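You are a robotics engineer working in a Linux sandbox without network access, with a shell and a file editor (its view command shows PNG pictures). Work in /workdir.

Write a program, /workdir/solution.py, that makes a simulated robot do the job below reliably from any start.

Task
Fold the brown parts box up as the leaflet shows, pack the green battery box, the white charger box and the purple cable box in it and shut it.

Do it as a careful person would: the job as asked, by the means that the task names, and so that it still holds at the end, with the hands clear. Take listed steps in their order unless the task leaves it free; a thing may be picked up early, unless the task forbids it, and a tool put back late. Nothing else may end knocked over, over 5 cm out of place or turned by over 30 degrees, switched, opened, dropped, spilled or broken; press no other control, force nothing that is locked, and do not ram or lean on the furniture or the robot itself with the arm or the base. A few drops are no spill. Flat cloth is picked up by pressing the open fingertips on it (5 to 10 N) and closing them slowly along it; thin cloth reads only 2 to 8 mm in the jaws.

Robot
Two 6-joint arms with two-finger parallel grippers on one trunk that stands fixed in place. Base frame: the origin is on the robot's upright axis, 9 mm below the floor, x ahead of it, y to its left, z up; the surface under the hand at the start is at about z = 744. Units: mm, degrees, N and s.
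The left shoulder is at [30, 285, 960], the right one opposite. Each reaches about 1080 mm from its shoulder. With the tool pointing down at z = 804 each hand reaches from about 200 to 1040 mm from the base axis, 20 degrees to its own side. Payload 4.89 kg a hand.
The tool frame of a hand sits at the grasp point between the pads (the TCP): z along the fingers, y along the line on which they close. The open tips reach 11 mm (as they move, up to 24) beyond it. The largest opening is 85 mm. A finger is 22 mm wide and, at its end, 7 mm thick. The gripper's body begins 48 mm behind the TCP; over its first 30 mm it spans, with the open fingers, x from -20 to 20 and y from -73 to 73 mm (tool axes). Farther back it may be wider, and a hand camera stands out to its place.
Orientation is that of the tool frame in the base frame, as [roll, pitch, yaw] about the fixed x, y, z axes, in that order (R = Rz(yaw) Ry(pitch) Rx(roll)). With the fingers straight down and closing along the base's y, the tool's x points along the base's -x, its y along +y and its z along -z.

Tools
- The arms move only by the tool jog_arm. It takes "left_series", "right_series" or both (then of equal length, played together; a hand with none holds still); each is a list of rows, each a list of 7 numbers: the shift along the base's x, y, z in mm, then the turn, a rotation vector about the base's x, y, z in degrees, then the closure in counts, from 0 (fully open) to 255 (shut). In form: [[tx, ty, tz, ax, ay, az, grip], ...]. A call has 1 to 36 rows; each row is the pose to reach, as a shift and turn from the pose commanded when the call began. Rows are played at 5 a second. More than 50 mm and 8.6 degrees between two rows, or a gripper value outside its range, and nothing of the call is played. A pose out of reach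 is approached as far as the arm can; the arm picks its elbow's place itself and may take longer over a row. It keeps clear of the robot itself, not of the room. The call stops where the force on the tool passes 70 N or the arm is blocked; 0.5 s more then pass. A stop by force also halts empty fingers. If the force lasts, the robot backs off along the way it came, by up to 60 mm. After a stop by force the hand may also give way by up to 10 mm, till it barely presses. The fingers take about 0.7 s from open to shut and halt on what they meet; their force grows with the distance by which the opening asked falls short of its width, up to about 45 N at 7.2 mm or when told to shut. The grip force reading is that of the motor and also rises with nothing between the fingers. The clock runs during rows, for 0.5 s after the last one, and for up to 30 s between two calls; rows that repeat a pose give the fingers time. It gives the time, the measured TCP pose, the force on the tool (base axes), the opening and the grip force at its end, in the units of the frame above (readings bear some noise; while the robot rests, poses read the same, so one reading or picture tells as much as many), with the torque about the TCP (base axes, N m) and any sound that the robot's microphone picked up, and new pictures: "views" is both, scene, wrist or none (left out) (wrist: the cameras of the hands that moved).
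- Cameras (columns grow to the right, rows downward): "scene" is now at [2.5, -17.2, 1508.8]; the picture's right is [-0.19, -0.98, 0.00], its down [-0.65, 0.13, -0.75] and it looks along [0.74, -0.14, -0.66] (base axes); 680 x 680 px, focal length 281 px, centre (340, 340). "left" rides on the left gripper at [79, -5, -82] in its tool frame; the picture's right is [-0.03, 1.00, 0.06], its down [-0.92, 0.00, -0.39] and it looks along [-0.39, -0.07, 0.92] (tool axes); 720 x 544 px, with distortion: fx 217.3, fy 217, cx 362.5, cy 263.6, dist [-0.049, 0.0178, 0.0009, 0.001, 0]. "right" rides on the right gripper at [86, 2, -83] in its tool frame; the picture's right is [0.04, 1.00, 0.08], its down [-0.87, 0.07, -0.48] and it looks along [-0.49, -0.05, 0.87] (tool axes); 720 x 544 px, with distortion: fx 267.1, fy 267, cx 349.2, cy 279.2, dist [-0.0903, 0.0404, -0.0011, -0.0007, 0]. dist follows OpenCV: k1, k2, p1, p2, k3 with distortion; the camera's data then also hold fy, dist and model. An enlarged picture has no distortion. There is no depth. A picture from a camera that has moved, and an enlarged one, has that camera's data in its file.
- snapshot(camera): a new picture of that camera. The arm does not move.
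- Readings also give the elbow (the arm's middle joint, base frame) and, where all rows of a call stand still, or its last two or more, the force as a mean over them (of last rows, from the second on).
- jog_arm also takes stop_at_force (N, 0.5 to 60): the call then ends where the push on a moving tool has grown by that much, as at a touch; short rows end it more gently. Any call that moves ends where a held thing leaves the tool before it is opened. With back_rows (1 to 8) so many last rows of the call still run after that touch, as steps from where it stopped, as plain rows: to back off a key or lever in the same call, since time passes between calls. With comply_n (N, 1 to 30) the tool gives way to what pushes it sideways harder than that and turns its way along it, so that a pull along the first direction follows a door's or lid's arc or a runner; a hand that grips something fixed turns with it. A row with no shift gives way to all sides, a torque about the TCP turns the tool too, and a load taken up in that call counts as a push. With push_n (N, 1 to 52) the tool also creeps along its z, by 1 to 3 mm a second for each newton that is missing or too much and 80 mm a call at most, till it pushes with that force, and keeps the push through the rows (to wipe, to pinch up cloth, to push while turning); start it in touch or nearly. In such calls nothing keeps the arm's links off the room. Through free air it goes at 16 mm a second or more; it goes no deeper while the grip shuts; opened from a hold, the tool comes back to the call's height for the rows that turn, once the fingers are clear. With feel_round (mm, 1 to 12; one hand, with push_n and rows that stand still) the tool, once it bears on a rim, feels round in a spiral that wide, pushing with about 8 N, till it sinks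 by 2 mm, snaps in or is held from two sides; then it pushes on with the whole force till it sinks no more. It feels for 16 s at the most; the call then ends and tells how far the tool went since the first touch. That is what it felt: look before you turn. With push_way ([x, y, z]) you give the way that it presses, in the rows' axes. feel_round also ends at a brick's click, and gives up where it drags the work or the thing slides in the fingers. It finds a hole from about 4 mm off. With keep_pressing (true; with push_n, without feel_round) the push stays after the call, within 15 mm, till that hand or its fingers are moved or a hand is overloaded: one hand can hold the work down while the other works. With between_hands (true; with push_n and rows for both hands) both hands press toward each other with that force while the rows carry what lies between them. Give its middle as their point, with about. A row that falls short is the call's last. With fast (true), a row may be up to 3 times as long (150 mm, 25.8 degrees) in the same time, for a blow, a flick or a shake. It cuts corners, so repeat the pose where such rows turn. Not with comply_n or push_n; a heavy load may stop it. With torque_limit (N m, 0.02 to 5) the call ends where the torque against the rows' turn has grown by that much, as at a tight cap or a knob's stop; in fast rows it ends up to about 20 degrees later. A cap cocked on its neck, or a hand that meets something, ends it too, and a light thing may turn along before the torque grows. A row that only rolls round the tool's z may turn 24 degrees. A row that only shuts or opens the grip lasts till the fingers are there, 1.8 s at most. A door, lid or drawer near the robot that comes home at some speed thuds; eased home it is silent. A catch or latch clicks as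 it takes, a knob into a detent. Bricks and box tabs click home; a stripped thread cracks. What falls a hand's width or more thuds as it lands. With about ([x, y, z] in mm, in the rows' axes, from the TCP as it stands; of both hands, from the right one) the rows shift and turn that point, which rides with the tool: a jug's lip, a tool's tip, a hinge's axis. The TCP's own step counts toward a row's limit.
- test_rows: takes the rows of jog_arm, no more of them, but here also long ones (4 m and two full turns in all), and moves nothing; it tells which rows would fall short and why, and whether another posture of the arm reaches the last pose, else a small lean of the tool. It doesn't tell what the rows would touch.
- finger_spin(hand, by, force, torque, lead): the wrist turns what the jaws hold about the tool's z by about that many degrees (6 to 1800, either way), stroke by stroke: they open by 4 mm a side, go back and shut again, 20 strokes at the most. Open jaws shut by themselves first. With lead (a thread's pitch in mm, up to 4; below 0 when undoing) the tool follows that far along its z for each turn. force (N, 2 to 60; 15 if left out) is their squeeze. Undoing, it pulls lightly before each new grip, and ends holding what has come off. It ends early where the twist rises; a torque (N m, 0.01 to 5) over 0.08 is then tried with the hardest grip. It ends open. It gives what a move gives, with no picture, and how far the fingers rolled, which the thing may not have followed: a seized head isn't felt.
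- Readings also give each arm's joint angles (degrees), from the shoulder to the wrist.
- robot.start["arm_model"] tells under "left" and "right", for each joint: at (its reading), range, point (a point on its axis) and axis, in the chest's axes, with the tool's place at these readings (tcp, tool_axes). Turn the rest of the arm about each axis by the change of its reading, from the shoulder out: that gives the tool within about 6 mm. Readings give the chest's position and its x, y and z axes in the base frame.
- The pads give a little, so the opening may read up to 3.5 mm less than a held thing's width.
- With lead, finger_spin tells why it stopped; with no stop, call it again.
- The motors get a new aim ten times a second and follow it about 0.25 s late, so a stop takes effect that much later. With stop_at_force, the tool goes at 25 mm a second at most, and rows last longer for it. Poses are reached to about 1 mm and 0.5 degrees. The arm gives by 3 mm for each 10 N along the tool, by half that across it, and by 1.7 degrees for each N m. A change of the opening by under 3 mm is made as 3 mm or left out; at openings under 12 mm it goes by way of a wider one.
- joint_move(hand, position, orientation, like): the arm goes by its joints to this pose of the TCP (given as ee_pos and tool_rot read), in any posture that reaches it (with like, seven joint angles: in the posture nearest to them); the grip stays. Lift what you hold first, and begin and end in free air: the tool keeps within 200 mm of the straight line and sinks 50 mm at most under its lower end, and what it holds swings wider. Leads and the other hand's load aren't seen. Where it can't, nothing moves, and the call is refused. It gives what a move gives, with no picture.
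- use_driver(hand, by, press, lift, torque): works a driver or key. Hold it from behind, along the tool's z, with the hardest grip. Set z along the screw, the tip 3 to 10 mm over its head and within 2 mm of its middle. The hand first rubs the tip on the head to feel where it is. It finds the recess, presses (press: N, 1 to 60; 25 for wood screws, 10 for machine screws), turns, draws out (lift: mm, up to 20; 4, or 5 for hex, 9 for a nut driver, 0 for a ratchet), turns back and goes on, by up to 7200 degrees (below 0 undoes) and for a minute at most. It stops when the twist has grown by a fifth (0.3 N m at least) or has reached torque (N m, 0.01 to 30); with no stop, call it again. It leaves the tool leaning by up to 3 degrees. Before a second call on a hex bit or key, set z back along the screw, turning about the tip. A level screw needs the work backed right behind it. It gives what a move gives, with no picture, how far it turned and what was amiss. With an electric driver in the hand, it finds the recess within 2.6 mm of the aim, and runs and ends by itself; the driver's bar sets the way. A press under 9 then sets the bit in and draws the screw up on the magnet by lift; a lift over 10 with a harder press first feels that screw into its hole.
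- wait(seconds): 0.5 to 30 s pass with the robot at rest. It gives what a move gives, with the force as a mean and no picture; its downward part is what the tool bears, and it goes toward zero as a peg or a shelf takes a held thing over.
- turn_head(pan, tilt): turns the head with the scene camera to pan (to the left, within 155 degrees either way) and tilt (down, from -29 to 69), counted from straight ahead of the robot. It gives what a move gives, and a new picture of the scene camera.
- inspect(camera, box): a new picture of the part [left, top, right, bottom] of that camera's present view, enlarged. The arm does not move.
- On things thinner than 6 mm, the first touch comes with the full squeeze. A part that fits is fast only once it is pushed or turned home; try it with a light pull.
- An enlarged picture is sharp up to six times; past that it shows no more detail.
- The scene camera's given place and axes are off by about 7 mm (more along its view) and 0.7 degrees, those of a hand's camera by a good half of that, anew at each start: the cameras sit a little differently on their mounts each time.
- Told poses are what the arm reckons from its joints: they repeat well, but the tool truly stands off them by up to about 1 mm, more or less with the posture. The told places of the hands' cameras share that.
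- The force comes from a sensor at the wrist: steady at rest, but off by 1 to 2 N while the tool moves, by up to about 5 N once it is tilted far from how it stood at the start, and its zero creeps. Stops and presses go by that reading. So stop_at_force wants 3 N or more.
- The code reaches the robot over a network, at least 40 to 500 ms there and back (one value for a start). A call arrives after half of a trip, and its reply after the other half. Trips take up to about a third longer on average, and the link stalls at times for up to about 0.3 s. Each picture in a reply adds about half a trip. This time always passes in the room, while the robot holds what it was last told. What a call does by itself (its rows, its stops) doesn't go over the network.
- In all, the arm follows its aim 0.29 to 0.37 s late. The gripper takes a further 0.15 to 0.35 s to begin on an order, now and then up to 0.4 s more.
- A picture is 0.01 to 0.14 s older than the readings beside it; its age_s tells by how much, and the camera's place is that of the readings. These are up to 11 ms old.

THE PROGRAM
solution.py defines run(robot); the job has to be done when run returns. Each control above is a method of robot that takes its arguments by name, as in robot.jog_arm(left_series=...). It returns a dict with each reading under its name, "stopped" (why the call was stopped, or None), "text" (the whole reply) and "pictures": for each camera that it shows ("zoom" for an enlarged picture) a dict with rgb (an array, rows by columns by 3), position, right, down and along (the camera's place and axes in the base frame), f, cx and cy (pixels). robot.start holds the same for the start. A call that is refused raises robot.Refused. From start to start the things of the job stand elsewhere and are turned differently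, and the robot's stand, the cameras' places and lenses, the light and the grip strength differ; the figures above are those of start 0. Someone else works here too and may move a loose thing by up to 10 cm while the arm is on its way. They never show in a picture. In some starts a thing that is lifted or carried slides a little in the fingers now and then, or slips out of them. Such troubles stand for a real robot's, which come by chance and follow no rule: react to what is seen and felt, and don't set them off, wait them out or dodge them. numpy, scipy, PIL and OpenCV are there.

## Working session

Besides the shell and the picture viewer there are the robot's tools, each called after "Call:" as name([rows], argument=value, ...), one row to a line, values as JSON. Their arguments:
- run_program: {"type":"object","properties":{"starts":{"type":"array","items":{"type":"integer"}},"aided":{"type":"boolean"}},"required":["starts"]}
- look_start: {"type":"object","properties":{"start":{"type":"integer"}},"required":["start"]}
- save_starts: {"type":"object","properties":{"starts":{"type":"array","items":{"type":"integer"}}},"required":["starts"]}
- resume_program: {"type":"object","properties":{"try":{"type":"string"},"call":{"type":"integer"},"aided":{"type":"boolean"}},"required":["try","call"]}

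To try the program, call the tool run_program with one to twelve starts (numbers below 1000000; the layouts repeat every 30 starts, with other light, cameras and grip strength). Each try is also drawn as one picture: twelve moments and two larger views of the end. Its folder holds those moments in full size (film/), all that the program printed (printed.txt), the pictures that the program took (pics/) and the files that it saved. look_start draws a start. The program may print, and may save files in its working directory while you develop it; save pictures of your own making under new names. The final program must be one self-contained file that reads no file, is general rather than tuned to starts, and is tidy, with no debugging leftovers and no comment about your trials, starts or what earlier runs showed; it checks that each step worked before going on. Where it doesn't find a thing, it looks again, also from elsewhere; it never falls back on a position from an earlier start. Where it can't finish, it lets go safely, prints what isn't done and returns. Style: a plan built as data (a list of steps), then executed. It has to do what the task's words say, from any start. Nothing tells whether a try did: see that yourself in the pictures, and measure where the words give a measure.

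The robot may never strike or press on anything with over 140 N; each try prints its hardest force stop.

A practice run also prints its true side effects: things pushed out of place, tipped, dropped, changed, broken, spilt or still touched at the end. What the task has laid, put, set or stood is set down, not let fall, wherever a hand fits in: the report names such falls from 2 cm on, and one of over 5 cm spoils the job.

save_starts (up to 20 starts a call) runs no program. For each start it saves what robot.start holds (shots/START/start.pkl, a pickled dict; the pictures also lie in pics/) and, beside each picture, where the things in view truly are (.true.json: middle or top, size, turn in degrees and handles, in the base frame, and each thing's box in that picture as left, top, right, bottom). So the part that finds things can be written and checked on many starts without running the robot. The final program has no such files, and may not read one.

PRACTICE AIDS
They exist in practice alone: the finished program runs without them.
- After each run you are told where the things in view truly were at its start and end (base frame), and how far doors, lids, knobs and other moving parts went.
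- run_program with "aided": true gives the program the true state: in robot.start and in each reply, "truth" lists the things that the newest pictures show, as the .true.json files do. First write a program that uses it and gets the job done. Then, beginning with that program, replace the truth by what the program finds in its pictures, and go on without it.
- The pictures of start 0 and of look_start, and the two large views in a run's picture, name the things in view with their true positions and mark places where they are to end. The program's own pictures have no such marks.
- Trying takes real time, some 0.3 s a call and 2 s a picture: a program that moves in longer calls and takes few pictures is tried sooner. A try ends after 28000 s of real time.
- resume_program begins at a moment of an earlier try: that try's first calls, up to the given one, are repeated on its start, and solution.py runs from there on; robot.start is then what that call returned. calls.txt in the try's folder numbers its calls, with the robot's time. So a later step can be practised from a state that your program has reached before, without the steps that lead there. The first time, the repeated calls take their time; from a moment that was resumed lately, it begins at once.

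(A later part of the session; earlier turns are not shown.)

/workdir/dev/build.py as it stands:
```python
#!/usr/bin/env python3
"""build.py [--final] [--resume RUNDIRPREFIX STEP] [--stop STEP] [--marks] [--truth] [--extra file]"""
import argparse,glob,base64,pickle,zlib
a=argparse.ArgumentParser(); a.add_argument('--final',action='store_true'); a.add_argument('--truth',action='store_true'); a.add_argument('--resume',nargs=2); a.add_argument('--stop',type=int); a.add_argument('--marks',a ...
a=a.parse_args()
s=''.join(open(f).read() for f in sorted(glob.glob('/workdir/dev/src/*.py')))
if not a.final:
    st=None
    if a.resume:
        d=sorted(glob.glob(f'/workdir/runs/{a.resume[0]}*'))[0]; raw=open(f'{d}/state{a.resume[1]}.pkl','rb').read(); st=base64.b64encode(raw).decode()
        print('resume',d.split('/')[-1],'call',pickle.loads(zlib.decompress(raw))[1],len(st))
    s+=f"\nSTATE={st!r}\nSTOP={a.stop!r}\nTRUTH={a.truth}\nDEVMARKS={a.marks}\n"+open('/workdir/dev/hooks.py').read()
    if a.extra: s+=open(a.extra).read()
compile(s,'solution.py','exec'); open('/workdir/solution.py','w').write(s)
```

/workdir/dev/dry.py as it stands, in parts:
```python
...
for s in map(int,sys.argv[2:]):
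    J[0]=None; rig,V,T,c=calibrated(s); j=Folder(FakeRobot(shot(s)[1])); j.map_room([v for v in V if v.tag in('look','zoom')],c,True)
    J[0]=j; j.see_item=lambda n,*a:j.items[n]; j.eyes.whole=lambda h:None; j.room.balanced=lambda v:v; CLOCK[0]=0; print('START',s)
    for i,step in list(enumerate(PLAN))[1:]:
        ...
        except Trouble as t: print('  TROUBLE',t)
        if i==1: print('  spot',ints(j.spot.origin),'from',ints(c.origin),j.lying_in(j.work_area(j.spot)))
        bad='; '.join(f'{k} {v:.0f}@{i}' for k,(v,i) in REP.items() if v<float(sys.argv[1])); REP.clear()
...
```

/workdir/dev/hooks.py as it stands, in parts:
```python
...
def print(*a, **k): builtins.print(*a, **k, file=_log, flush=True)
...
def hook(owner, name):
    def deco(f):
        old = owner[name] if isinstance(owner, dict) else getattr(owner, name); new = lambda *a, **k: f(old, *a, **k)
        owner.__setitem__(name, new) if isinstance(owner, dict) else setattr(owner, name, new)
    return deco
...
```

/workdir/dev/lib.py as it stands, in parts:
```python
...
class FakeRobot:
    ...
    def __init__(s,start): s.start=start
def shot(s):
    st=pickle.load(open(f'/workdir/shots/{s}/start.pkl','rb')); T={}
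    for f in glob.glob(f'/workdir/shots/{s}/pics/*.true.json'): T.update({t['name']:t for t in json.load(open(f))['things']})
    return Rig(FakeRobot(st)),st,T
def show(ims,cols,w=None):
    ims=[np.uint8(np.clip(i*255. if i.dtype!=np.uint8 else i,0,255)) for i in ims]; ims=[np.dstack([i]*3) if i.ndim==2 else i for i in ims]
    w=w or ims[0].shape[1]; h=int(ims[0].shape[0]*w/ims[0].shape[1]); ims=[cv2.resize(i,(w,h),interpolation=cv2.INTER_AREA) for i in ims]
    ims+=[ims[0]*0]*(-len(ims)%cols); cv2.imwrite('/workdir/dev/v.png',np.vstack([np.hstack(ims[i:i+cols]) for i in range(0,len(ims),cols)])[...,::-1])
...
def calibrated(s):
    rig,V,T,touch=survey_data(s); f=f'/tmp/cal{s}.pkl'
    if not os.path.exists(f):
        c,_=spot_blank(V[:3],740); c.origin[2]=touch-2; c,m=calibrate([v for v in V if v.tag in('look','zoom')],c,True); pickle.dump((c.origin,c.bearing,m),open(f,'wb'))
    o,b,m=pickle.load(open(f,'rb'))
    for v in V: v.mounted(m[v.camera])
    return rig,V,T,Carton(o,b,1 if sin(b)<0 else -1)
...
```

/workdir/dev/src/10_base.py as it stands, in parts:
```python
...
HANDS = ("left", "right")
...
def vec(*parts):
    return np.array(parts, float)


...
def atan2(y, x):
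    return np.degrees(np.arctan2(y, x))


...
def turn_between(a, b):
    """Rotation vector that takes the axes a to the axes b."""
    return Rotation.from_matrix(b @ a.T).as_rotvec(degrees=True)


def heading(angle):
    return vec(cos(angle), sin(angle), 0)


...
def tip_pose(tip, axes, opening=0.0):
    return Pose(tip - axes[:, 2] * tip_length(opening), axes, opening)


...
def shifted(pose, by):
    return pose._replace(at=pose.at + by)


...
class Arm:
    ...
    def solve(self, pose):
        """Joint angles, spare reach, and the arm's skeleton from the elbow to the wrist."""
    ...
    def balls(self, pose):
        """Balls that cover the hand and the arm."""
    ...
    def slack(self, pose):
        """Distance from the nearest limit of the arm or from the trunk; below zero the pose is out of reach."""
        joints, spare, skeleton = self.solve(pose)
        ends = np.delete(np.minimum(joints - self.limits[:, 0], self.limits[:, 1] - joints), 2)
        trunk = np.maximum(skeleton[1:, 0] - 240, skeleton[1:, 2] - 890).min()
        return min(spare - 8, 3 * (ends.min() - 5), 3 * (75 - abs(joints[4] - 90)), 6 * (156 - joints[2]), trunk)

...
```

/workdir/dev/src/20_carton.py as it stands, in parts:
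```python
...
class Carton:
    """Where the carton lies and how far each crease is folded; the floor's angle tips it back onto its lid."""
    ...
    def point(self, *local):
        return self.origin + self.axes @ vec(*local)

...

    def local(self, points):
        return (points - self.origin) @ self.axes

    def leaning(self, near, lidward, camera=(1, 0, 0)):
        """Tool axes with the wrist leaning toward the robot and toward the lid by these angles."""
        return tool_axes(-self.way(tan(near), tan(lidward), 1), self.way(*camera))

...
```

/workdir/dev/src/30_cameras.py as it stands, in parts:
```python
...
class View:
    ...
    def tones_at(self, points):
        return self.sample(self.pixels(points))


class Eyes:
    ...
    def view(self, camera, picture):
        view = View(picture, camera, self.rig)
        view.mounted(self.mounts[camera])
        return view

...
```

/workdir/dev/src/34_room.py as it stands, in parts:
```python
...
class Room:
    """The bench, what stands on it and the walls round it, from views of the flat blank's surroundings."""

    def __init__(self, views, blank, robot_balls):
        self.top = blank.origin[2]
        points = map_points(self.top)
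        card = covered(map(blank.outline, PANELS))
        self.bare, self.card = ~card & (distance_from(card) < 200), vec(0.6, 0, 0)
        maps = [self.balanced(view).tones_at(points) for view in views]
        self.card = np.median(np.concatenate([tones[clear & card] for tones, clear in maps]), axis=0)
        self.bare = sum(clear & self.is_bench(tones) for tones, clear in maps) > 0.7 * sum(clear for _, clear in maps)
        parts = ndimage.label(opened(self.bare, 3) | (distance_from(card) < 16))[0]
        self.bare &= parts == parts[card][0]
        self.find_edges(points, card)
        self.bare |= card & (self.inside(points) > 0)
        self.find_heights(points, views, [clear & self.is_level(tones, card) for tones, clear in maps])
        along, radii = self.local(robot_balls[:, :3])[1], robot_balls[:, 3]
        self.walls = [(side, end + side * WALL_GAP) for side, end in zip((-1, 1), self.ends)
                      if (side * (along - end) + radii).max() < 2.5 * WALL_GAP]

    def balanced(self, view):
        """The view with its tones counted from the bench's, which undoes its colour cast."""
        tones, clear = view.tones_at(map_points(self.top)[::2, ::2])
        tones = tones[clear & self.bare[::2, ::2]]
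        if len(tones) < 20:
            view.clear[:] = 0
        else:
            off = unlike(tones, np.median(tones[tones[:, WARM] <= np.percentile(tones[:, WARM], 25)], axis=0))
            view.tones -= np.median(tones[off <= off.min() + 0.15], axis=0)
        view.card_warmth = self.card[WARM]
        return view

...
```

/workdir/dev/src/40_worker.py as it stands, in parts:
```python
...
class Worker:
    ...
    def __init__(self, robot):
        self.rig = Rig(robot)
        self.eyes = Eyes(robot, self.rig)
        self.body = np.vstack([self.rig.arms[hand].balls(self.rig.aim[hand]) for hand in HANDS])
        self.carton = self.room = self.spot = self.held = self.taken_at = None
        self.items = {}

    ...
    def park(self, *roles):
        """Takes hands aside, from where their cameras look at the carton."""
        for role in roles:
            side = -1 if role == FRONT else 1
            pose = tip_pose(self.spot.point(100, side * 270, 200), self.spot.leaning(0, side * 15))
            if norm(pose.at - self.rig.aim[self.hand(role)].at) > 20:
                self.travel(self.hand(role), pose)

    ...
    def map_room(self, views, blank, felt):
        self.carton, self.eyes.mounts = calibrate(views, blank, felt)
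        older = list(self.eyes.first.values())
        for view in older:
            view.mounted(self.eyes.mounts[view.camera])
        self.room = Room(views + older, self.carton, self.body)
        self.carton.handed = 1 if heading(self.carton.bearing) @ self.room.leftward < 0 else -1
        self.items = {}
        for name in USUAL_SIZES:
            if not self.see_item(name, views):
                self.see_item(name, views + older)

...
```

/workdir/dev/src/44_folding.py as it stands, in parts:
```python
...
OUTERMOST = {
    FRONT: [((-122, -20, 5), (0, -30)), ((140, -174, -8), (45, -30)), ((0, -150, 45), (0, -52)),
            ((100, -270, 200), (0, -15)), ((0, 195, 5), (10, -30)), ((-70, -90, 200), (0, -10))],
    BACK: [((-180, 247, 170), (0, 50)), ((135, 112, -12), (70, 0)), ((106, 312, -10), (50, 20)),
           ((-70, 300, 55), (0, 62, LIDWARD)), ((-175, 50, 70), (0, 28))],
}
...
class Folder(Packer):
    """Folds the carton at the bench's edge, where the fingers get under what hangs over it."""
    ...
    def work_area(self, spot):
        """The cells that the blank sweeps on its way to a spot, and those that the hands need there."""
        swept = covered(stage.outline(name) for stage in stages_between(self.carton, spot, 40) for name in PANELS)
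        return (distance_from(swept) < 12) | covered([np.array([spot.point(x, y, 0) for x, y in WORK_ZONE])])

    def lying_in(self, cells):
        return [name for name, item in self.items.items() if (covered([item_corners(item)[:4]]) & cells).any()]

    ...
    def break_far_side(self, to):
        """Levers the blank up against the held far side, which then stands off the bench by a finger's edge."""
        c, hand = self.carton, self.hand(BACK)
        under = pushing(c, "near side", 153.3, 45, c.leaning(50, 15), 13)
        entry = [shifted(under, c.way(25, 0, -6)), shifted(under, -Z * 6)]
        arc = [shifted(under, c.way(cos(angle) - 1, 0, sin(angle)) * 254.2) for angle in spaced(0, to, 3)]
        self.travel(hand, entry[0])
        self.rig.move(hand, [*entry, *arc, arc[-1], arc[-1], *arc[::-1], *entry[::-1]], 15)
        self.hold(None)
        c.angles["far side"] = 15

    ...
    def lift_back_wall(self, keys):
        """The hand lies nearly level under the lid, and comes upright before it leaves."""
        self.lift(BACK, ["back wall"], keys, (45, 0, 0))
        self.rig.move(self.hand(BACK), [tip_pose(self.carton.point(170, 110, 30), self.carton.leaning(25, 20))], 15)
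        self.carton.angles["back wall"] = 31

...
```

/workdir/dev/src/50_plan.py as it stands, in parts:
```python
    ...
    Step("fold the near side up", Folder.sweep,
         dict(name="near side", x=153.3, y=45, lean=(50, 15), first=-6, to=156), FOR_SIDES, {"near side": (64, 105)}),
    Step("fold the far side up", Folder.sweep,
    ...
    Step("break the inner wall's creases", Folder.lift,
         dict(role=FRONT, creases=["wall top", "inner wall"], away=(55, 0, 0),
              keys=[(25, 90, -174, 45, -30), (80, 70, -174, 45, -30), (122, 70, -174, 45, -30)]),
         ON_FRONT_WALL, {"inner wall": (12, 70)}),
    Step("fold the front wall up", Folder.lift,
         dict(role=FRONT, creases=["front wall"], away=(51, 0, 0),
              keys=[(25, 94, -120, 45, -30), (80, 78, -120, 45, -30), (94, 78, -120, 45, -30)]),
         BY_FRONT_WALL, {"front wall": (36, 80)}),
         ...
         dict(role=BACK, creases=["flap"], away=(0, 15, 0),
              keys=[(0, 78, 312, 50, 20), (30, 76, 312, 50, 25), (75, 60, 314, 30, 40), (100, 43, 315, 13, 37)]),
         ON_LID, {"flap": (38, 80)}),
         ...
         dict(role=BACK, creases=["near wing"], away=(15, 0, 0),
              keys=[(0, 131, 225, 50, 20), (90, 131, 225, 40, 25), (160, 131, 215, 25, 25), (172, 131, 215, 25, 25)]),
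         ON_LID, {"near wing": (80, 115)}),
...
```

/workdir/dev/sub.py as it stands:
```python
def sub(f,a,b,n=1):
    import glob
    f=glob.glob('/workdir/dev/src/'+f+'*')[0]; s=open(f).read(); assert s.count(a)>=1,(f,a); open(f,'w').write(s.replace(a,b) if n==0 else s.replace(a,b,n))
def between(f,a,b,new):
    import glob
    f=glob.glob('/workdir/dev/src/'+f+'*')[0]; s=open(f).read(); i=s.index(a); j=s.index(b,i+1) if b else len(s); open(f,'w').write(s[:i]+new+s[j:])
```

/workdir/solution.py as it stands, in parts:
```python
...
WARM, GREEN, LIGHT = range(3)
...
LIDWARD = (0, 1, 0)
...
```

```bash
cd /workdir && cat >> dev/lib.py <<'E'
def ints(v): return ','.join(str(int(round(x))) for x in v)
def staged(s):
    """Folder for a saved start, from its first pictures and the true places"""
    rig,st,T=shot(s); j=Folder(FakeRobot(st)); b=T['brown parts box']; V=list(j.eyes.first.values()); f=f'/tmp/mounts{s}.pkl'
    c=Carton((*b['centre'][:2],b['foot_top_z'][0]),b['yaw']+90,1)
    j.room=Room(V,c,j.body); c.handed=1 if heading(c.bearing)@j.room.leftward<0 else -1; j.carton=c
    for n in USUAL_SIZES:
        if n in T:
            t=T[n]; k=int(t['size'][1]>t['size'][0]); j.items[n]=Item(vec(*t['centre'][:2],c.origin[2]),t['yaw']+90*k,vec(*sorted(t['size'][:2])[::-1],t['size'][2]))
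    return j
E
cat > /tmp/t.py <<'E'
exec(open('/workdir/dev/lib.py').read())
for s in range(30):
    try: j=staged(s)
    except Trouble as t: print(s,t); continue
    r=j.room; d,a=r.local(vec(0,0,0)); bd,ba=r.local(j.carton.origin)
    print(s,'edge',ints([-d,atan2(r.inward[1],r.inward[0])]),'ends',ints(r.ends-a),[w[0] for w in r.walls],'blank',ints([bd,ba-a,j.carton.bearing]),'items',*[ints([r.local(i.at)[0],r.local(i.at)[1]-a]) for i in j.items.values()])
E
python3 /tmp/t.py
```

```text
0 edge 617,2 ends -715,484 [-1, 1] blank 162,-68,-78 items 141,-498 328,-401 270,214
1 edge 637,3 ends -676,515 [-1, 1] blank 170,-109,105 items 104,319 413,-468 309,-503
2 edge 636,4 ends -695,512 [-1, 1] blank 189,36,243 items 407,-535 302,297 173,-369
3 edge 668,-6 ends -696,517 [-1, 1] blank 161,18,-83 items 151,298 112,-393 217,-379
4 edge 625,-3 ends -740,462 [-1, 1] blank 166,-67,-55 items 184,245 150,-595 102,-355
5 edge 651,5 ends -729,448 [-1, 1] blank 143,-56,-75 items 121,280 190,-534 409,-453
6 edge 605,-6 ends -884,325 [-1] blank 230,-149,235 items 207,163 186,-649 87,-669
7 edge 607,3 ends -694,514 [-1, 1] blank 165,-117,261 items 179,-470 320,188 347,-381
8 edge 659,-4 ends -700,486 [-1, 1] blank 151,-52,248 items 123,291 273,-574 212,-405
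9 edge 594,-3 ends -763,441 [-1, 1] blank 259,-131,251 items 282,193 72,-488 400,-460
10 edge 571,-7 ends -730,480 [-1, 1] blank 209,-97,248 items 64,-530 211,298 462,-354
11 edge 623,5 ends -751,470 [-1, 1] blank 173,-105,250 items 201,-493 226,181 436,-388
12 edge 574,-2 ends -877,324 [-1] blank 152,-327,210 items 137,-743 239,-719 302,159
13 edge 613,-3 ends -684,486 [-1, 1] blank 215,-85,111 items 229,-509 196,325 262,-355
14 edge 626,5 ends -723,492 [-1, 1] blank 152,-56,-65 items 126,-496 111,287 276,-429
15 edge 633,2 ends -724,476 [-1, 1] blank 192,-127,230 items 154,-456 257,173 75,-575
16 edge 587,-2 ends -701,481 [-1, 1] blank 258,-131,117 items 152,-418 212,231 346,-379
17 edge 600,-1 ends -686,509 [-1, 1] blank 217,53,259 items 180,312 165,-417 108,-458
18 edge 581,-3 ends -731,467 [-1, 1] blank 194,-121,257 items 84,150 281,-542 334,-423
19 edge 618,4 ends -672,519 [-1, 1] blank 139,8,265 items 164,385 66,-409 363,-349
20 edge 575,0 ends -689,512 [-1, 1] blank 253,-24,-88 items 299,251 86,-484 319,-404
21 edge 622,-4 ends -698,484 [-1, 1] blank 188,-167,85 items 147,322 211,-479 355,-461
22 edge 598,2 ends -678,513 [-1, 1] blank 140,-29,270 items 85,-452 218,-541 254,341
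23 edge 572,6 ends -702,499 [-1, 1] blank 189,6,-74 items 308,216 270,-428 392,-358
24 edge 602,3 ends -703,503 [-1, 1] blank 178,-28,-78 items 186,227 243,-493 254,-400
25 edge 596,-5 ends -705,503 [-1, 1] blank 225,-140,253 items 381,-454 303,225 111,-370
26 edge 600,38 ends -625,560 [-1, 1] blank 162,30,-33 items 291,-459 250,263 82,-283
27 edge 664,-6 ends -692,501 [-1, 1] blank 154,-39,-76 items 136,-411 267,218 301,-462
28 edge 574,2 ends -654,545 [-1, 1] blank 186,17,269 items 227,300 182,-425 88,-478
29 edge 596,2 ends -676,531 [-1, 1] blank 200,-13,266 items 81,-450 300,205 204,-371
```

```bash
cd /workdir && cat > /tmp/t.py <<'E'
exec(open('/workdir/dev/lib.py').read())
show([shot(s)[1]['pictures']['scene']['rgb'] for s in (4,1,12,26)],2,560)
E
python3 /tmp/t.py
```

```text
(no output)
```

View /workdir/dev/v.png

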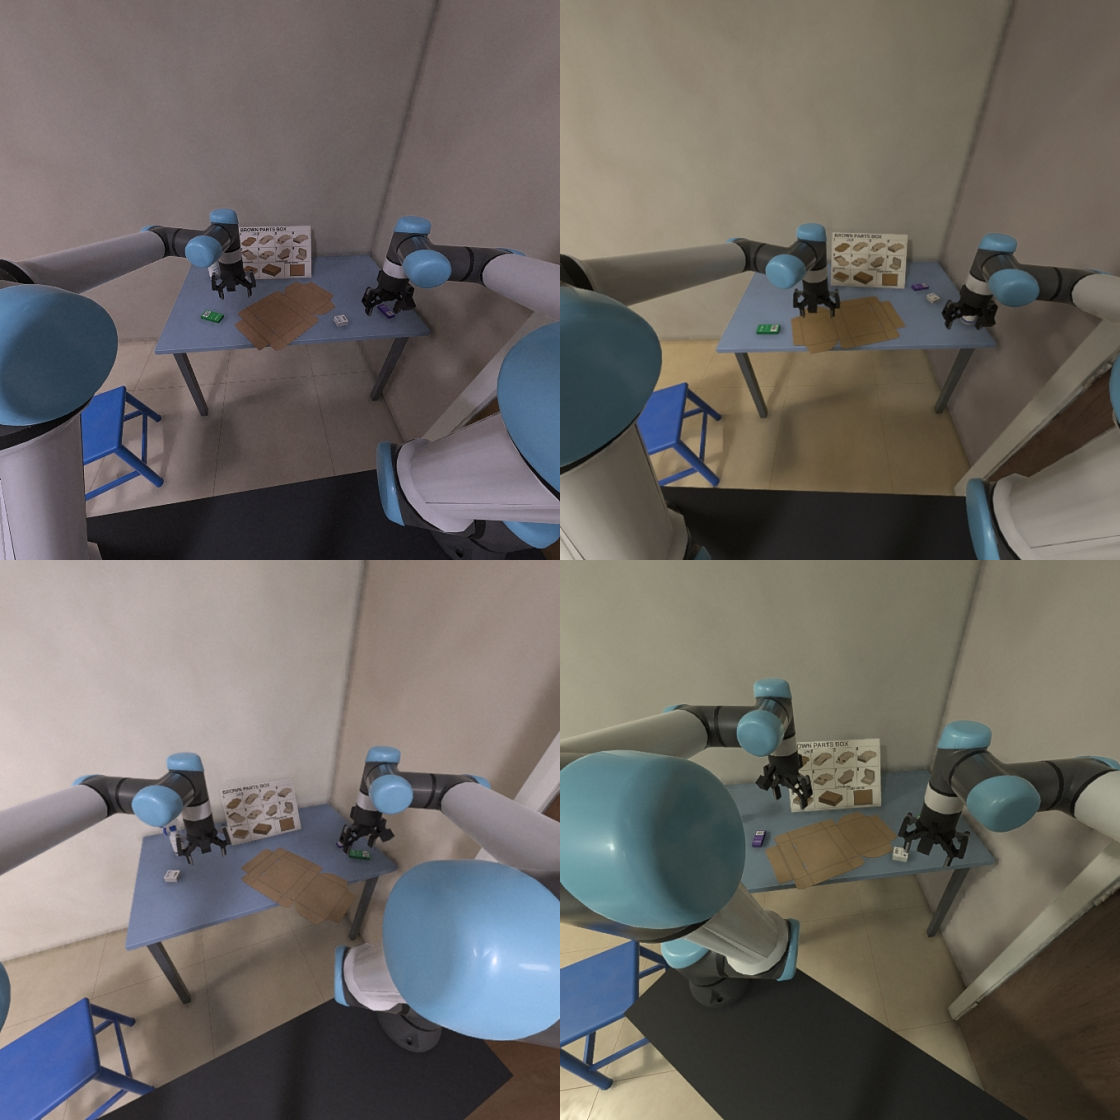

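```bash
cd /workdir && cat > /tmp/t.py <<'E'
exec(open('/workdir/dev/lib.py').read())
out=[]
for s in range(30):
    j=staged(s); r=j.room; v=j.eyes.first['scene']; o=f'{s} d{r.depth:.0f}'
    for side,end in zip((-1,1),r.ends):
        gaps=np.arange(-150,400,5.)
        pts=np.array([[r.point(r.depth+WALL_GAP,end+side*g)+Z*h for g in gaps] for h in range(100,800,20)])
        t,clear=v.tones_at(pts); L=t[...,LIGHT]
        dip=np.minimum(L[:,:-20],L[:,20:])-L[:,10:-10]; ok=clear[:,:-20]&clear[:,20:]&clear[:,10:-10]
        m=np.ma.median(np.ma.array(dip,mask=~ok),axis=0).filled(0)
        o+=f' | {m.max():.2f}@{gaps[10:-10][m.argmax()]:.0f} n{ok.sum(0).min()}'
    out.append(o)
for a,b in zip(out[:15],out[15:]): print(a,'    ',b)
E
python3 /tmp/t.py
```

```text
0 d686 | 0.17@35 n12 | -0.00@55 n15      15 d695 | 0.16@0 n24 | -0.00@120 n23
1 d689 | 0.15@5 n26 | 0.00@65 n27      16 d688 | 0.24@30 n14 | 0.00@85 n5
2 d731 | 0.22@20 n22 | 0.00@120 n13      17 d704 | 0.20@5 n21 | -0.00@115 n17
3 d715 | 0.20@15 n19 | 0.00@80 n21      18 d714 | 0.24@30 n6 | 0.01@135 n0
4 d708 | 0.22@5 n23 | 0.00@150 n23      19 d734 | 0.26@55 n11 | 0.00@95 n11
5 d707 | 0.21@15 n11 | 0.00@95 n15      20 d702 | 0.25@25 n22 | 0.00@65 n8
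6 d717 | 0.22@30 n15 | 0.00@145 n4      21 d689 | 0.23@30 n7 | 0.00@90 n6
7 d713 | 0.20@25 n23 | 0.00@115 n25      22 d710 | 0.20@45 n11 | 0.00@105 n4
8 d681 | 0.19@45 n9 | 0.00@335 n9      23 d706 | 0.26@35 n15 | -0.00@95 n20
9 d711 | 0.20@10 n16 | 0.00@95 n9      24 d711 | 0.19@10 n19 | -0.00@85 n19
10 d720 | 0.23@5 n21 | -0.00@95 n15      25 d720 | 0.24@5 n14 | 0.00@345 n13
11 d713 | 0.20@25 n17 | 0.00@140 n0      26 d696 | 0.24@35 n24 | -0.00@25 n5
12 d699 | 0.15@25 n18 | 0.00@75 n4      27 d712 | 0.17@35 n19 | -0.00@95 n24
13 d690 | 0.19@45 n14 | 0.00@95 n21      28 d687 | 0.25@10 n18 | 0.00@65 n10
14 d725 | 0.19@30 n18 | 0.00@125 n22      29 d698 | 0.18@35 n19 | 0.00@85 n0
```

```bash
cd /workdir && python3 - <<'E'
exec(open('/workdir/dev/sub.py').read())
sub('34','def __init__(self, views, blank, robot_balls):','def __init__(self, views, head_view, blank):')
between('34','        along, radii = self.local(robot','\n    def balanced','''        self.walls = [(side, end + side * WALL_GAP) for side, end in zip((-1, 1), self.ends)
                      if self.corner_shows(head_view, end)]
''')
sub('34','''    def local(self, points):''','''    def corner_shows(self, view, end):
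        """Whether the dark upright line of a room's corner rises behind an end of the bench."""
        tones, clear = view.tones_at(np.array([[self.point(self.depth + WALL_GAP, end + beyond) + Z * up
                                                for beyond in range(-200, 201, 5)] for up in range(100, 800, 20)]))
        light = np.ma.array(tones[..., LIGHT], mask=~clear)
        dips = np.ma.minimum(light[:, :-20], light[:, 20:]) - light[:, 10:-10]
        return dips.count(0)[30] < 3 or np.ma.median(dips, axis=0)[dips.count(0) >= 3].max() > 0.06

    def local(self, points):''')
sub('40','''        self.body = np.vstack([self.rig.arms[hand].balls(self.rig.aim[hand]) for hand in HANDS])
''','')
sub('40','Room(views + older, self.carton, self.body)','Room(views + older, self.eyes.first["scene"], self.carton)')
s=open('/workdir/dev/lib.py').read().replace('Room(V,c,j.body)',"Room(V,j.eyes.first['scene'],c)"); open('/workdir/dev/lib.py','w').write(s)
s=open('/workdir/dev/dry.py').read().replace("rig,V,T,c=calibrated(s); j=Folder(FakeRobot(shot(s)[1])); j.map_room([v for v in V if v.tag in('look','zoom')],c,True)","j=staged(s); c=j.carton; j.room.from_tall[:]=500").replace("print('START',s)","print('START',s,[w[0] for w in j.room.walls],end='')").replace("j.lying_in(j.work_area(j.spot)))","[n[0] for n in j.lying_in(j.work_area(j.spot))])"); open('/workdir/dev/dry.py','w').write(s)
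E
time python3 dev/dry.py -2 $(seq 0 29) | cut -c1-170
```

```text
START 0 [-1]  spot 672,2,744 from 780,-43,744 ['p', 'w']
  [24 shut t533 cpu0] hands -6@0,-105,148
START 1 [-1]  spot 697,-101,736 from 811,-73,736 []
  TROUBLE the purple cable box does not lie in the carton
START 2 [-1]  spot 688,63,743 from 820,93,743 ['w']
  TROUBLE the green battery box does not lie in the carton
START 3 [-1]  spot 723,-27,741 from 826,-64,741 ['g']
  [24 shut t518 cpu0] hands -6@0,-105,148
START 4 [-1]  spot 686,103,741 from 787,-104,741 ['g']
  [24 shut t531 cpu0] hands -8@0,-90,39
START 5 [-1]  spot 706,24,740 from 796,9,740 []
  TROUBLE the white charger box does not lie in the carton
  [24 shut t535 cpu0] hands -6@0,-105,148
START 6 [-1]  spot 668,40,731 from 815,-236,731 ['g']
  [5 break_far_side t81 cpu0] B slack -8@177,45,19|45,49,123,216,119,46
  [6 sweep t101 cpu0] B slack -3@171,45,20|44,49,123,216,118,46
  [16 lift_back_wall t314 cpu0] B slack -2@139,114,13|40,61,123,243,124,35
  [19 lift t381 cpu0] B slack -17@159,225,44|18,48,147,246,96,31
  [24 shut t535 cpu0] hands -6@0,-105,148
START 7 [-1]  spot 662,25,743 from 778,-71,743 ['g']
  [5 break_far_side t69 cpu0] B slack -3@177,45,19|36,47,132,228,105,32
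START 8 [-1]  spot 714,-24,730 from 804,-107,730 ['g']
  [24 shut t521 cpu0] hands -8@0,-90,39
START 9 [-1]  spot 655,95,727 from 846,-173,727 ['g']
  [5 break_far_side t78 cpu0] B slack -15@177,45,19|49,50,119,213,119,46
  [6 sweep t99 cpu0] B slack -9@171,45,20|48,50,118,213,119,46
  [16 lift_back_wall t311 cpu0] B slack -7@139,114,13|44,61,119,239,124,36
  [19 lift t378 cpu0] B slack -14@159,225,44|24,48,143,242,98,32
  [24 shut t530 cpu0] hands -6@0,-105,148
START 10 [-1]  TROUBLE there is no place at the bench's edge that both hands can work at
  spot 654,205,742 from 764,-187,742 ['p']
  [5 break_far_side t82 cpu0] B slack -14@177,45,19|58,53,99,189,127,58
  [6 sweep t103 cpu0] B slack -8@171,45,20|57,53,99,189,127,58
  [16 lift_back_wall t315 cpu0] B slack -14@134,115,10|56,67,97,221,144,42
  [19 lift t382 cpu0] B slack -24@159,225,6|44,50,127,223,115,48
START 11 [-1]  spot 677,32,733 from 802,-36,733 ['p']
  TROUBLE the white charger box does not lie in the carton
  [22 pack t458 cpu12] 
START 12 [-1]  TROUBLE there is no place at the bench's edge that both hands can work at
  spot 633,77,728 from 712,-356,728 []
  [5 break_far_side t68 cpu0] B slack -36@177,45,19|49,50,123,217,119,46
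  [6 sweep t89 cpu0] B slack -30@171,45,20|48,49,123,216,118,46
  [10 lift t165 cpu0] F slack -18@135,-170,25|-16,52,153,243,56,5
  [16 lift_back_wall t303 cpu0] B slack -27@139,114,13|44,62,124,243,124,35
  [19 lift t370 cpu0] B slack -34@159,225,6|22,58,144,253,96,30
  [24 shut t525 cpu0] hands -6@0,-105,148
START 13 [-1]  spot 668,-14,733 from 821,-135,733 ['p']
  [24 shut t518 cpu0] hands -8@0,-90,39
START 14 [-1]  spot 681,34,737 from 780,15,737 []
START 15 [-1]  spot 688,21,743 from 828,-104,743 ['p']
START 16 [-1]  spot 641,-40,735 from 841,-156,735 ['p']
  [5 break_far_side t77 cpu0] B slack -25@177,45,19|41,49,131,227,110,37
  [6 sweep t98 cpu0] B slack -19@171,45,20|41,48,130,226,110,37
  [16 lift_back_wall t311 cpu0] B slack -10@139,114,13|34,62,130,253,112,28
  [19 lift t378 cpu0] B slack -11@159,225,44|7,50,151,251,81,19
  [24 shut t522 cpu0] hands -6@0,-105,148
START 17 [-1]  spot 656,23,733 from 818,33,733 []
  [5 break_far_side t52 cpu0] B slack -16@177,45,-24|41,56,127,230,112,39
  [6 sweep t73 cpu0] B slack -10@171,45,20|40,49,129,225,112,39
  [16 lift_back_wall t285 cpu0] B slack -4@139,114,13|34,62,129,252,115,29
  [19 lift t352 cpu0] B slack -11@159,225,44|8,50,151,251,84,21
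  [24 shut t504 cpu0] hands -6@0,-105,148
START 18 [-1]  TROUBLE there is no place at the bench's edge that both hands can work at
  spot 643,90,729 from 767,-168,729 ['g']
  [5 break_far_side t78 cpu0] B slack -27@177,45,19|50,50,120,213,120,48
  [6 sweep t99 cpu0] B slack -21@171,45,20|49,50,120,213,120,47
  [10 lift t173 cpu0] F slack -10@135,-170,25|-19,50,152,237,53,1
  [16 lift_back_wall t311 cpu0] B slack -20@139,114,13|45,61,121,239,126,37
  [19 lift t378 cpu0] B slack -29@159,225,6|25,56,142,249,99,33
  [24 shut t530 cpu0] hands -6@0,-105,148
START 19 [-1]  spot 669,71,735 from 754,63,735 []
  [24 shut t498 cpu0] hands -6@0,-105,148
START 20 [-1]  TROUBLE there is no place at the bench's edge that both hands can work at
  spot 630,38,733 from 828,-22,733 ['g']
  [5 break_far_side t73 cpu0] B slack -37@177,45,19|43,49,131,226,113,40
  [6 sweep t94 cpu0] B slack -32@171,45,20|43,49,130,226,113,40
  [10 lift t168 cpu0] F slack -2@135,-170,25|-5,52,152,247,65,17
  [16 lift_back_wall t307 cpu0] B slack -25@139,114,13|37,62,130,253,116,30
  [18 lift t354 cpu0] B slack -5@106,312,46|-11,50,152,249,68,7
  [19 lift t374 cpu0] B slack -29@159,225,6|9,61,149,261,84,21
  [24 shut t525 cpu0] hands -6@0,-105,148
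START 21 [-1]  spot 677,-21,740 from 796,-224,740 ['g']
START 22 [-1]  spot 652,29,742 from 739,2,742 []
  [5 break_far_side t48 cpu0] B slack -13@177,45,19|38,47,132,228,108,35
  [6 sweep t69 cpu0] B slack -8@171,45,20|38,47,131,227,107,34
  [24 shut t496 cpu0] hands -8@0,-90,39
START 23 [-1]  TROUBLE there is no place at the bench's edge that both hands can work at
  spot 629,10,737 from 756,81,737 ['g', 'p']
  [5 break_far_side t89 cpu0] B slack -31@177,45,19|35,49,138,237,103,30
  [6 sweep t110 cpu0] B slack -26@171,45,20|34,49,137,236,102,30
  [10 lift t184 cpu0] F slack -11@135,-170,25|9,51,150,249,78,31
  [11 lift t206 cpu0] F slack -7@139,-120,17|19,50,144,243,86,38
  [16 lift_back_wall t323 cpu0] B slack -12@139,114,13|25,64,136,263,101,22
  [19 lift t390 cpu0] B slack -19@159,225,6|-6,61,152,260,68,7
  [24 shut t538 cpu0] hands -6@0,-105,148; B room -9@0,300,219
START 24 [-1]  spot 657,11,744 from 780,13,744 ['g', 'w']
  [5 break_far_side t89 cpu0] B slack -9@177,45,19|35,47,134,230,105,32
  [6 sweep t110 cpu0] B slack -3@171,45,20|35,47,134,230,105,32
  [24 shut t538 cpu0] hands -6@0,-105,148
START 25 [-1]  spot 663,116,730 from 807,-208,730 ['p', 'w']
  [5 break_far_side t98 cpu0] B slack -8@177,45,19|51,51,114,207,122,50
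  [6 sweep t119 cpu0] B slack -3@171,45,20|50,51,113,206,121,49
  [16 lift_back_wall t331 cpu0] B slack -3@139,114,13|46,61,115,232,128,39
  [19 lift t398 cpu0] B slack -13@159,225,44|30,46,139,236,103,37
START 26 [-1]  TROUBLE there is no place at the bench's edge that both hands can work at
  spot 490,436,741 from 580,494,741 ['p', 'w']
  [5 break_far_side t89 cpu0] B slack -25@177,45,19|58,54,102,206,95,24
  [6 sweep t110 cpu0] B slack -21@171,45,20|58,54,101,206,95,24
  [7 sweep t125 cpu0] B slack -157@-182,50,5|44,89,0,92,62,6
  [8 fold_ear t148 cpu0] F slack -58@131,-109,18|-55,-11,166,150,76,-17
  [10 lift t189 cpu0] hands -105@135,-170,142; F slack -206@90,-174,-29|-143,-159,170,-28,57,-105
  [11 lift t217 cpu0] hands -79@115,-162,121; F slack -316@122,-120,-31|-96,-195,163,-30,41,-45
  [12 roll_front_wall t270 cpu0] B slack -99@-101,30,137|46,80,0,84,65,-82
  [15 fold_ear t320 cpu0] B slack -73@-134,107,19|43,88,0,98,71,7
  [17 fold_far_wing t369 cpu0] B slack -140@-189,243,39|29,89,0,79,43,-13
  [22 pack t486 cpu0] hands -16@68,300,188
  [24 shut t562 cpu0] B slack -39@0,300,46|22,90,0,63,32,-121; B room -14@63,306,219
START 27 [-1]  spot 729,67,736 from 811,-118,736 ['p']
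  TROUBLE the boxes still lie in the way
  TROUBLE the boxes still lie in the way
  TROUBLE no hand gets at the purple cable box
START 28 [-1]  TROUBLE there is no place at the bench's edge that both hands can work at
  spot 628,23,730 from 758,49,730 ['p']
  [5 break_far_side t71 cpu0] B slack -37@177,45,19|40,50,134,232,109,36
  [6 sweep t92 cpu0] B slack -31@171,45,20|39,50,134,231,108,35
  [16 lift_back_wall t305 cpu0] B slack -21@139,114,13|32,64,132,259,110,26
  [18 lift t352 cpu0] B slack -5@106,312,46|-16,49,152,246,63,2
  [19 lift t372 cpu0] B slack -21@159,225,44|2,53,153,257,77,15
  [24 shut t520 cpu0] hands -6@0,-105,148; B room -15@0,300,175
START 29 [-1]  spot 650,17,727 from 795,21,727 ['p', 'w']
  [5 break_far_side t88 cpu0] B slack -16@177,45,19|37,50,133,232,107,34
  [6 sweep t109 cpu0] B slack -10@171,45,20|36,50,132,231,106,33
real	2m45.407s
user	2m37.421s
sys	0m5.505s
```

```bash
cd /workdir; grep -n -A14 "def body" runs/021*/solution.py | cut -c1-240; cat > /tmp/t.py <<'E'
exec(open('/workdir/dev/lib.py').read())
D=pickle.load(open(glob.glob('/workdir/runs/021*/body.pkl')[0],'rb')); print(type(D),len(D)); print(D[0])
E
python3 /tmp/t.py | cut -c1-400
```

```text
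770:def body(j):
771-    rng = np.random.default_rng(0); out = []
772-    j.park('front'); j.park('back')
773-    h = 'right'; arm = j.rig.arms[h]; o = j.rig.aim[h]
774-    while len(out) < 260:
775-        p = tip_pose(vec(rng.uniform(300, 620), rng.uniform(-650, 250), rng.uniform(740, 1000)), j.leaning(rng.uniform(0, 72), rng.uniform(-10, 45)))
776-        sk = arm.solve(p)[2]
777-        if arm.slack(p) < 0 or sk[1:, 0].min() > 290 or sk[1:, 0].min() < 100: continue
778-        rows = [[*(q.at - o.at).tolist(), *turn_between(o.axes, q.axes).tolist(), 255] for q in arm.glide(o, p, 3)]
779-        r = j.robot._r.test_rows(right_series=rows); out.append((tuple(p), sk, arm.solve(p)[0], r['text']))
780-    pickle.dump(out, open('body.pkl', 'wb'))
781-PLAN.append(('body', body))
<class 'list'> 260
((array([347.7, 121.6, 902.6]), array([[-0.9, -0. ,  0.4],
       [ 0.1,  1. ,  0.2],
       [-0.3,  0.2, -0.9]]), 0.0), array([[ 145.8, -306.5, 1360.6],
       [ 313. ,  -85.9, 1083. ],
       [ 206.1,   -5. , 1083. ],
       [ 261.6,   68.3, 1122.5]]), array([ 52.9,  19.5, 115.5, 158.3,  98.7,  52.5]), 'every row is in reach')
```

```bash
cd /workdir && python3 - <<'E'
exec(open('/workdir/dev/sub.py').read())
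sub('44','c.leaning(50, 15), 13)','c.leaning(36, 15), 14)')
sub('44','((140, -174, -8), (45, -30))','((130, -174, -8), (38, -30))')
sub('44','((135, 112, -12), (70, 0)), ((106, 312, -10), (50, 20)),','((120, 112, -12), (70, 0)), ((155, 225, -25), (38, 25)),')
sub('44','((-70, 300, 55), (0, 62, LIDWARD))','((-70, 300, 200), (0, 62, LIDWARD))')
sub('44','keys, (45, 0, 0))','keys, (30, 0, 0))')
sub('50','lean=(50, 15), first','lean=(36, 15), first')
sub('50','keys=[(25, 90, -174, 45, -30), (80, 70','keys=[(25, 90, -174, 38, -30), (80, 70')
sub('50','keys=[(25, 94, -120, 45, -30), (80, 78','keys=[(25, 94, -120, 38, -30), (80, 78')
sub('50','away=(55, 0, 0)','away=(45, 0, 0)'); sub('50','away=(51, 0, 0)','away=(42, 0, 0)')
sub('50','(0, 78, 312, 50, 20), (30, 76, 312, 50, 25)','(0, 78, 312, 42, 22), (30, 76, 312, 45, 25)')
sub('50','(0, 131, 225, 50, 20), (90, 131, 225, 40, 25)','(0, 133, 225, 38, 25), (90, 131, 225, 36, 25)')
E
cat > dev/x2.py <<'E'
@hook(Folder,'choose_spot')
def _(old,j):
    try: old(j)
    except Trouble as t: print(t)
    if j.room.local(vec(0,0,0))[0]<-590: return
    rng=np.random.default_rng(0); out=[]; j.park(FRONT,BACK); h='right'; arm=j.rig.arms[h]; o=j.rig.aim[h]
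    while len(out)<200:
        p=tip_pose(vec(rng.uniform(420,580),rng.uniform(-350,60),rng.uniform(690,790)),j.spot.leaning(rng.uniform(30,74),rng.uniform(0,30)))
        sk=arm.solve(p)[2]
        if not -70<arm.slack(p)<10 or arm.solve(p)[0][2]>156: continue
        rows=[[*(q.at-o.at).tolist(),*turn_between(o.axes,q.axes).tolist(),255] for q in (shifted(p,vec(150,0,60)),p)]
        out.append((tuple(p),sk,arm.solve(p)[0],j.rig.robot.test_rows(right_series=rows)['text']))
    pickle.dump(out,open('body.pkl','wb'))
E
python3 dev/dry.py -2 20 28 | cut -c1-170; python3 dev/build.py --truth --extra dev/x2.py
```

```text
START 20 [-1]  spot 630,23,733 from 828,-22,733 ['g']
  [5 break_far_side t70 cpu0] B slack -7@180,45,-24|36,47,133,216,100,38
  [6 sweep t91 cpu0] B slack -2@175,45,-21|36,46,132,215,99,37
  [16 lift_back_wall t302 cpu0] B slack -13@127,114,13|33,63,131,255,113,28
  [19 lift t368 cpu0] B slack -8@161,225,1|-2,51,153,241,69,13
  [24 shut t519 cpu0] hands -6@0,-105,148
START 28 [-1]  spot 627,38,730 from 758,49,730 ['g']
  [5 break_far_side t69 cpu0] B slack -5@180,45,-24|36,47,132,216,98,36
  [16 lift_back_wall t301 cpu0] B slack -9@127,114,13|33,63,130,255,111,27
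  [24 shut t514 cpu0] hands -6@0,-105,148; B room -2@0,300,219
```

Call:
run_program(starts=[20,1], aided=true)

```text
start 20: the program ran to its end; ended at 345 s after 200 calls; force stops 0; side effects: order hangs over the edge; picture: runs/027_start20/film.png
truly, at the start (base frame, mm): brown parts box middle [828.0, -22.0, 734.0], turned -178.0 degrees; green battery box middle [874.0, 253.0, 741.0], turned -45.0 degrees; brown parts box inside top [828.0, -23.0, 735.0], turned -178.0 degrees; white charger box middle [895.0, -402.0, 745.0], turned -114.0 degrees; purple cable box middle [663.0, -482.0, 742.0], turned 123.0 degrees; brown parts box right front ear middle [698.0, 81.0, 734.0], turned to -0.0 degrees (shut 90.0, open 0.0); brown parts box right side middle [701.0, -25.0, 734.0], turned to 0.0 degrees (shut 90.0, open 0.0); brown parts box right lid wing middle [716.0, -236.0, 734.0], turned to 0.0 degrees (shut 90.0, open 0.0); brown parts box wall top middle [824.0, 112.0, 734.0], turned to -0.0 degrees (shut 90.0, open 0.0); brown parts box inner wall middle [823.0, 140.0, 734.0], turned to -0.0 degrees (shut 90.0, open 0.0); brown parts box front wall middle [825.0, 84.0, 734.0], turned to -0.0 degrees (shut 90.0, open 0.0); brown parts box right back ear middle [704.0, -130.0, 734.0], turned to 0.0 degrees (shut 90.0, open 0.0); brown parts box lid flap middle [836.0, -327.0, 734.0], turned to 0.0 degrees (shut 90.0, open 0.0)
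truly, at the end (base frame, mm): brown parts box middle [646.0, 32.0, 734.0], turned -179.0 degrees; green battery box middle [943.0, 264.0, 741.0], turned -90.0 degrees; brown parts box inside top [646.0, 31.0, 735.0], turned -179.0 degrees; white charger box middle [895.0, -402.0, 745.0], turned -114.0 degrees; purple cable box middle [663.0, -482.0, 742.0], turned 123.0 degrees; brown parts box right lid wing middle [531.0, -181.0, 734.0], turned to 0.1 degrees (shut 90.0, open 0.0); brown parts box lid flap middle [651.0, -273.0, 734.0], turned to 0.0 degrees (shut 90.0, open 0.0); brown parts box inner wall middle [643.0, 178.0, 761.0], turned to 1.4 degrees (shut 90.0, open 0.0); brown parts box lid middle [649.0, -175.0, 734.0], turned to 0.0 degrees (shut 90.0, open 0.0); brown parts box right back ear middle [536.0, -74.0, 758.0], turned to -6.3 degrees (shut 90.0, open 0.0); brown parts box right front ear middle [562.0, 117.0, 767.0], turned to 72.7 degrees (shut 90.0, open 0.0); brown parts box wall top middle [643.0, 165.0, 737.0], turned to 60.3 degrees (shut 90.0, open 0.0); brown parts box front wall middle [644.0, 138.0, 734.0], turned to 0.0 degrees (shut 90.0, open 0.0); brown parts box back wall middle [647.0, -73.0, 734.0], turned to -0.0 degrees (shut 90.0, open 0.0); brown parts box left lid wing middle [767.0, -177.0, 735.0], turned to 1.3 degrees (shut 90.0, open 0.0); brown parts box left front ear middle [726.0, 120.0, 767.0], turned to 70.7 degrees (shut 90.0, open 0.0)
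truly, parts that move: brown parts box right front ear turns from 90 (shut) to 0 (open) degrees: -0 at the start, -19.9 to 139.2 on the way, 72.7 at the end; brown parts box right side turns from 90 (shut) to 0 (open) degrees: 0 at the start, 0 to 147.1 on the way, 73.1 at the end; brown parts box right lid wing turns from 90 (shut) to 0 (open) degrees: 0 at the start, 0 to 0.1 on the way, 0.1 at the end; brown parts box wall top turns from 90 (shut) to 0 (open) degrees: -0 at the start, -0 to 109 on the way, 60.3 at the end; brown parts box inner wall turns from 90 (shut) to 0 (open) degrees: -0 at the start, -0 to 10.4 on the way, 1.4 at the end; brown parts box front wall turns from 90 (shut) to 0 (open) degrees: -0 at the start, -0 to 0.6 on the way, 0 at the end; brown parts box right back ear turns from 90 (shut) to 0 (open) degrees: 0 at the start, -19.9 to 0 on the way, -6.3 at the end; brown parts box lid flap turns from 90 (shut) to 0 (open) degrees: 0 at the start, 0 to 0 on the way, 0 at the end

start 1: the program ran to its end; ended at 237 s after 159 calls; force stops 0; side effects: order front is still touched; order hangs over the edge; picture: runs/027_start1/film.png
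truly, at the start (base frame, mm): brown parts box middle [811.0, -73.0, 737.0], turned 15.0 degrees; green battery box middle [726.0, 351.0, 745.0], turned 1.0 degrees; brown parts box inside top [810.0, -72.0, 738.0], turned 15.0 degrees; white charger box middle [967.0, -461.0, 747.0], turned -61.0 degrees; purple cable box middle [1070.0, -421.0, 745.0], turned 15.0 degrees; brown parts box left lid wing middle [641.0, 100.0, 737.0], turned to 0.0 degrees (shut 90.0, open 0.0); brown parts box left back ear middle [661.0, -5.0, 737.0], turned to 0.0 degrees (shut 90.0, open 0.0); brown parts box lid middle [756.0, 127.0, 737.0], turned to 0.0 degrees (shut 90.0, open 0.0); brown parts box lid flap middle [730.0, 222.0, 737.0], turned to 0.0 degrees (shut 90.0, open 0.0); brown parts box left front ear middle [717.0, -209.0, 737.0], turned to -0.0 degrees (shut 90.0, open 0.0); brown parts box back wall middle [783.0, 29.0, 737.0], turned to -0.0 degrees (shut 90.0, open 0.0); brown parts box left side middle [688.0, -107.0, 737.0], turned to 0.0 degrees (shut 90.0, open 0.0); alcohol spray bottle middle [802.0, -573.0, 840.0], turned -19.0 degrees; brown parts box right lid wing middle [868.0, 162.0, 737.0], turned to 0.0 degrees (shut 90.0, open 0.0); brown parts box inner wall middle [854.0, -229.0, 737.0], turned to -0.0 degrees (shut 90.0, open 0.0); brown parts box right back ear middle [905.0, 62.0, 737.0], turned to 0.0 degrees (shut 90.0, open 0.0)
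truly, at the end (base frame, mm): brown parts box middle [710.0, -88.0, 737.0], turned 3.0 degrees; brown parts box inside top [710.0, -87.0, 738.0], turned 3.0 degrees; white charger box middle [967.0, -461.0, 747.0], turned -61.0 degrees; purple cable box middle [1070.0, -421.0, 745.0], turned 15.0 degrees; brown parts box front wall middle [716.0, -194.0, 737.0], turned to 0.0 degrees (shut 90.0, open 0.0); brown parts box wall top middle [717.0, -222.0, 737.0], turned to 0.1 degrees (shut 90.0, open 0.0); brown parts box right front ear middle [796.0, -170.0, 769.0], turned to 71.2 degrees (shut 90.0, open 0.0); brown parts box inner wall middle [718.0, -250.0, 737.0], turned to 0.0 degrees (shut 90.0, open 0.0); brown parts box left front ear middle [632.0, -178.0, 770.0], turned to 72.5 degrees (shut 90.0, open 0.0); brown parts box right side middle [818.0, -83.0, 762.0], turned to 73.8 degrees (shut 90.0, open 0.0); brown parts box left side middle [601.0, -94.0, 762.0], turned to 72.4 degrees (shut 90.0, open 0.0); brown parts box back wall middle [705.0, 17.0, 737.0], turned to -0.0 degrees (shut 90.0, open 0.0); brown parts box left back ear middle [593.0, 11.0, 761.0], turned to -5.5 degrees (shut 90.0, open 0.0); brown parts box lid middle [699.0, 119.0, 737.0], turned to 0.0 degrees (shut 90.0, open 0.0); brown parts box right lid wing middle [817.0, 129.0, 737.0], turned to 1.3 degrees (shut 90.0, open 0.0); brown parts box left lid wing middle [581.0, 117.0, 737.0], turned to 0.0 degrees (shut 90.0, open 0.0)
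truly, parts that move: brown parts box left lid wing turns from 90 (shut) to 0 (open) degrees: 0 at the start, 0 to 0 on the way, 0 at the end; brown parts box left back ear turns from 90 (shut) to 0 (open) degrees: 0 at the start, -18.4 to 0 on the way, -5.5 at the end; brown parts box lid turns from 90 (shut) to 0 (open) degrees: 0 at the start, 0 to 0.1 on the way, 0 at the end; brown parts box lid flap turns from 90 (shut) to 0 (open) degrees: 0 at the start, 0 to 0 on the way, 0 at the end; brown parts box left front ear turns from 90 (shut) to 0 (open) degrees: -0 at the start, -18.4 to 139.3 on the way, 72.5 at the end; brown parts box back wall turns from 90 (shut) to 0 (open) degrees: -0 at the start, -0.1 to 0.3 on the way, -0 at the end; brown parts box left side turns from 90 (shut) to 0 (open) degrees: 0 at the start, 0 to 146.4 on the way, 72.4 at the end; brown parts box right lid wing turns from 90 (shut) to 0 (open) degrees: 0 at the start, 0 to 1.4 on the way, 1.3 at the end
```

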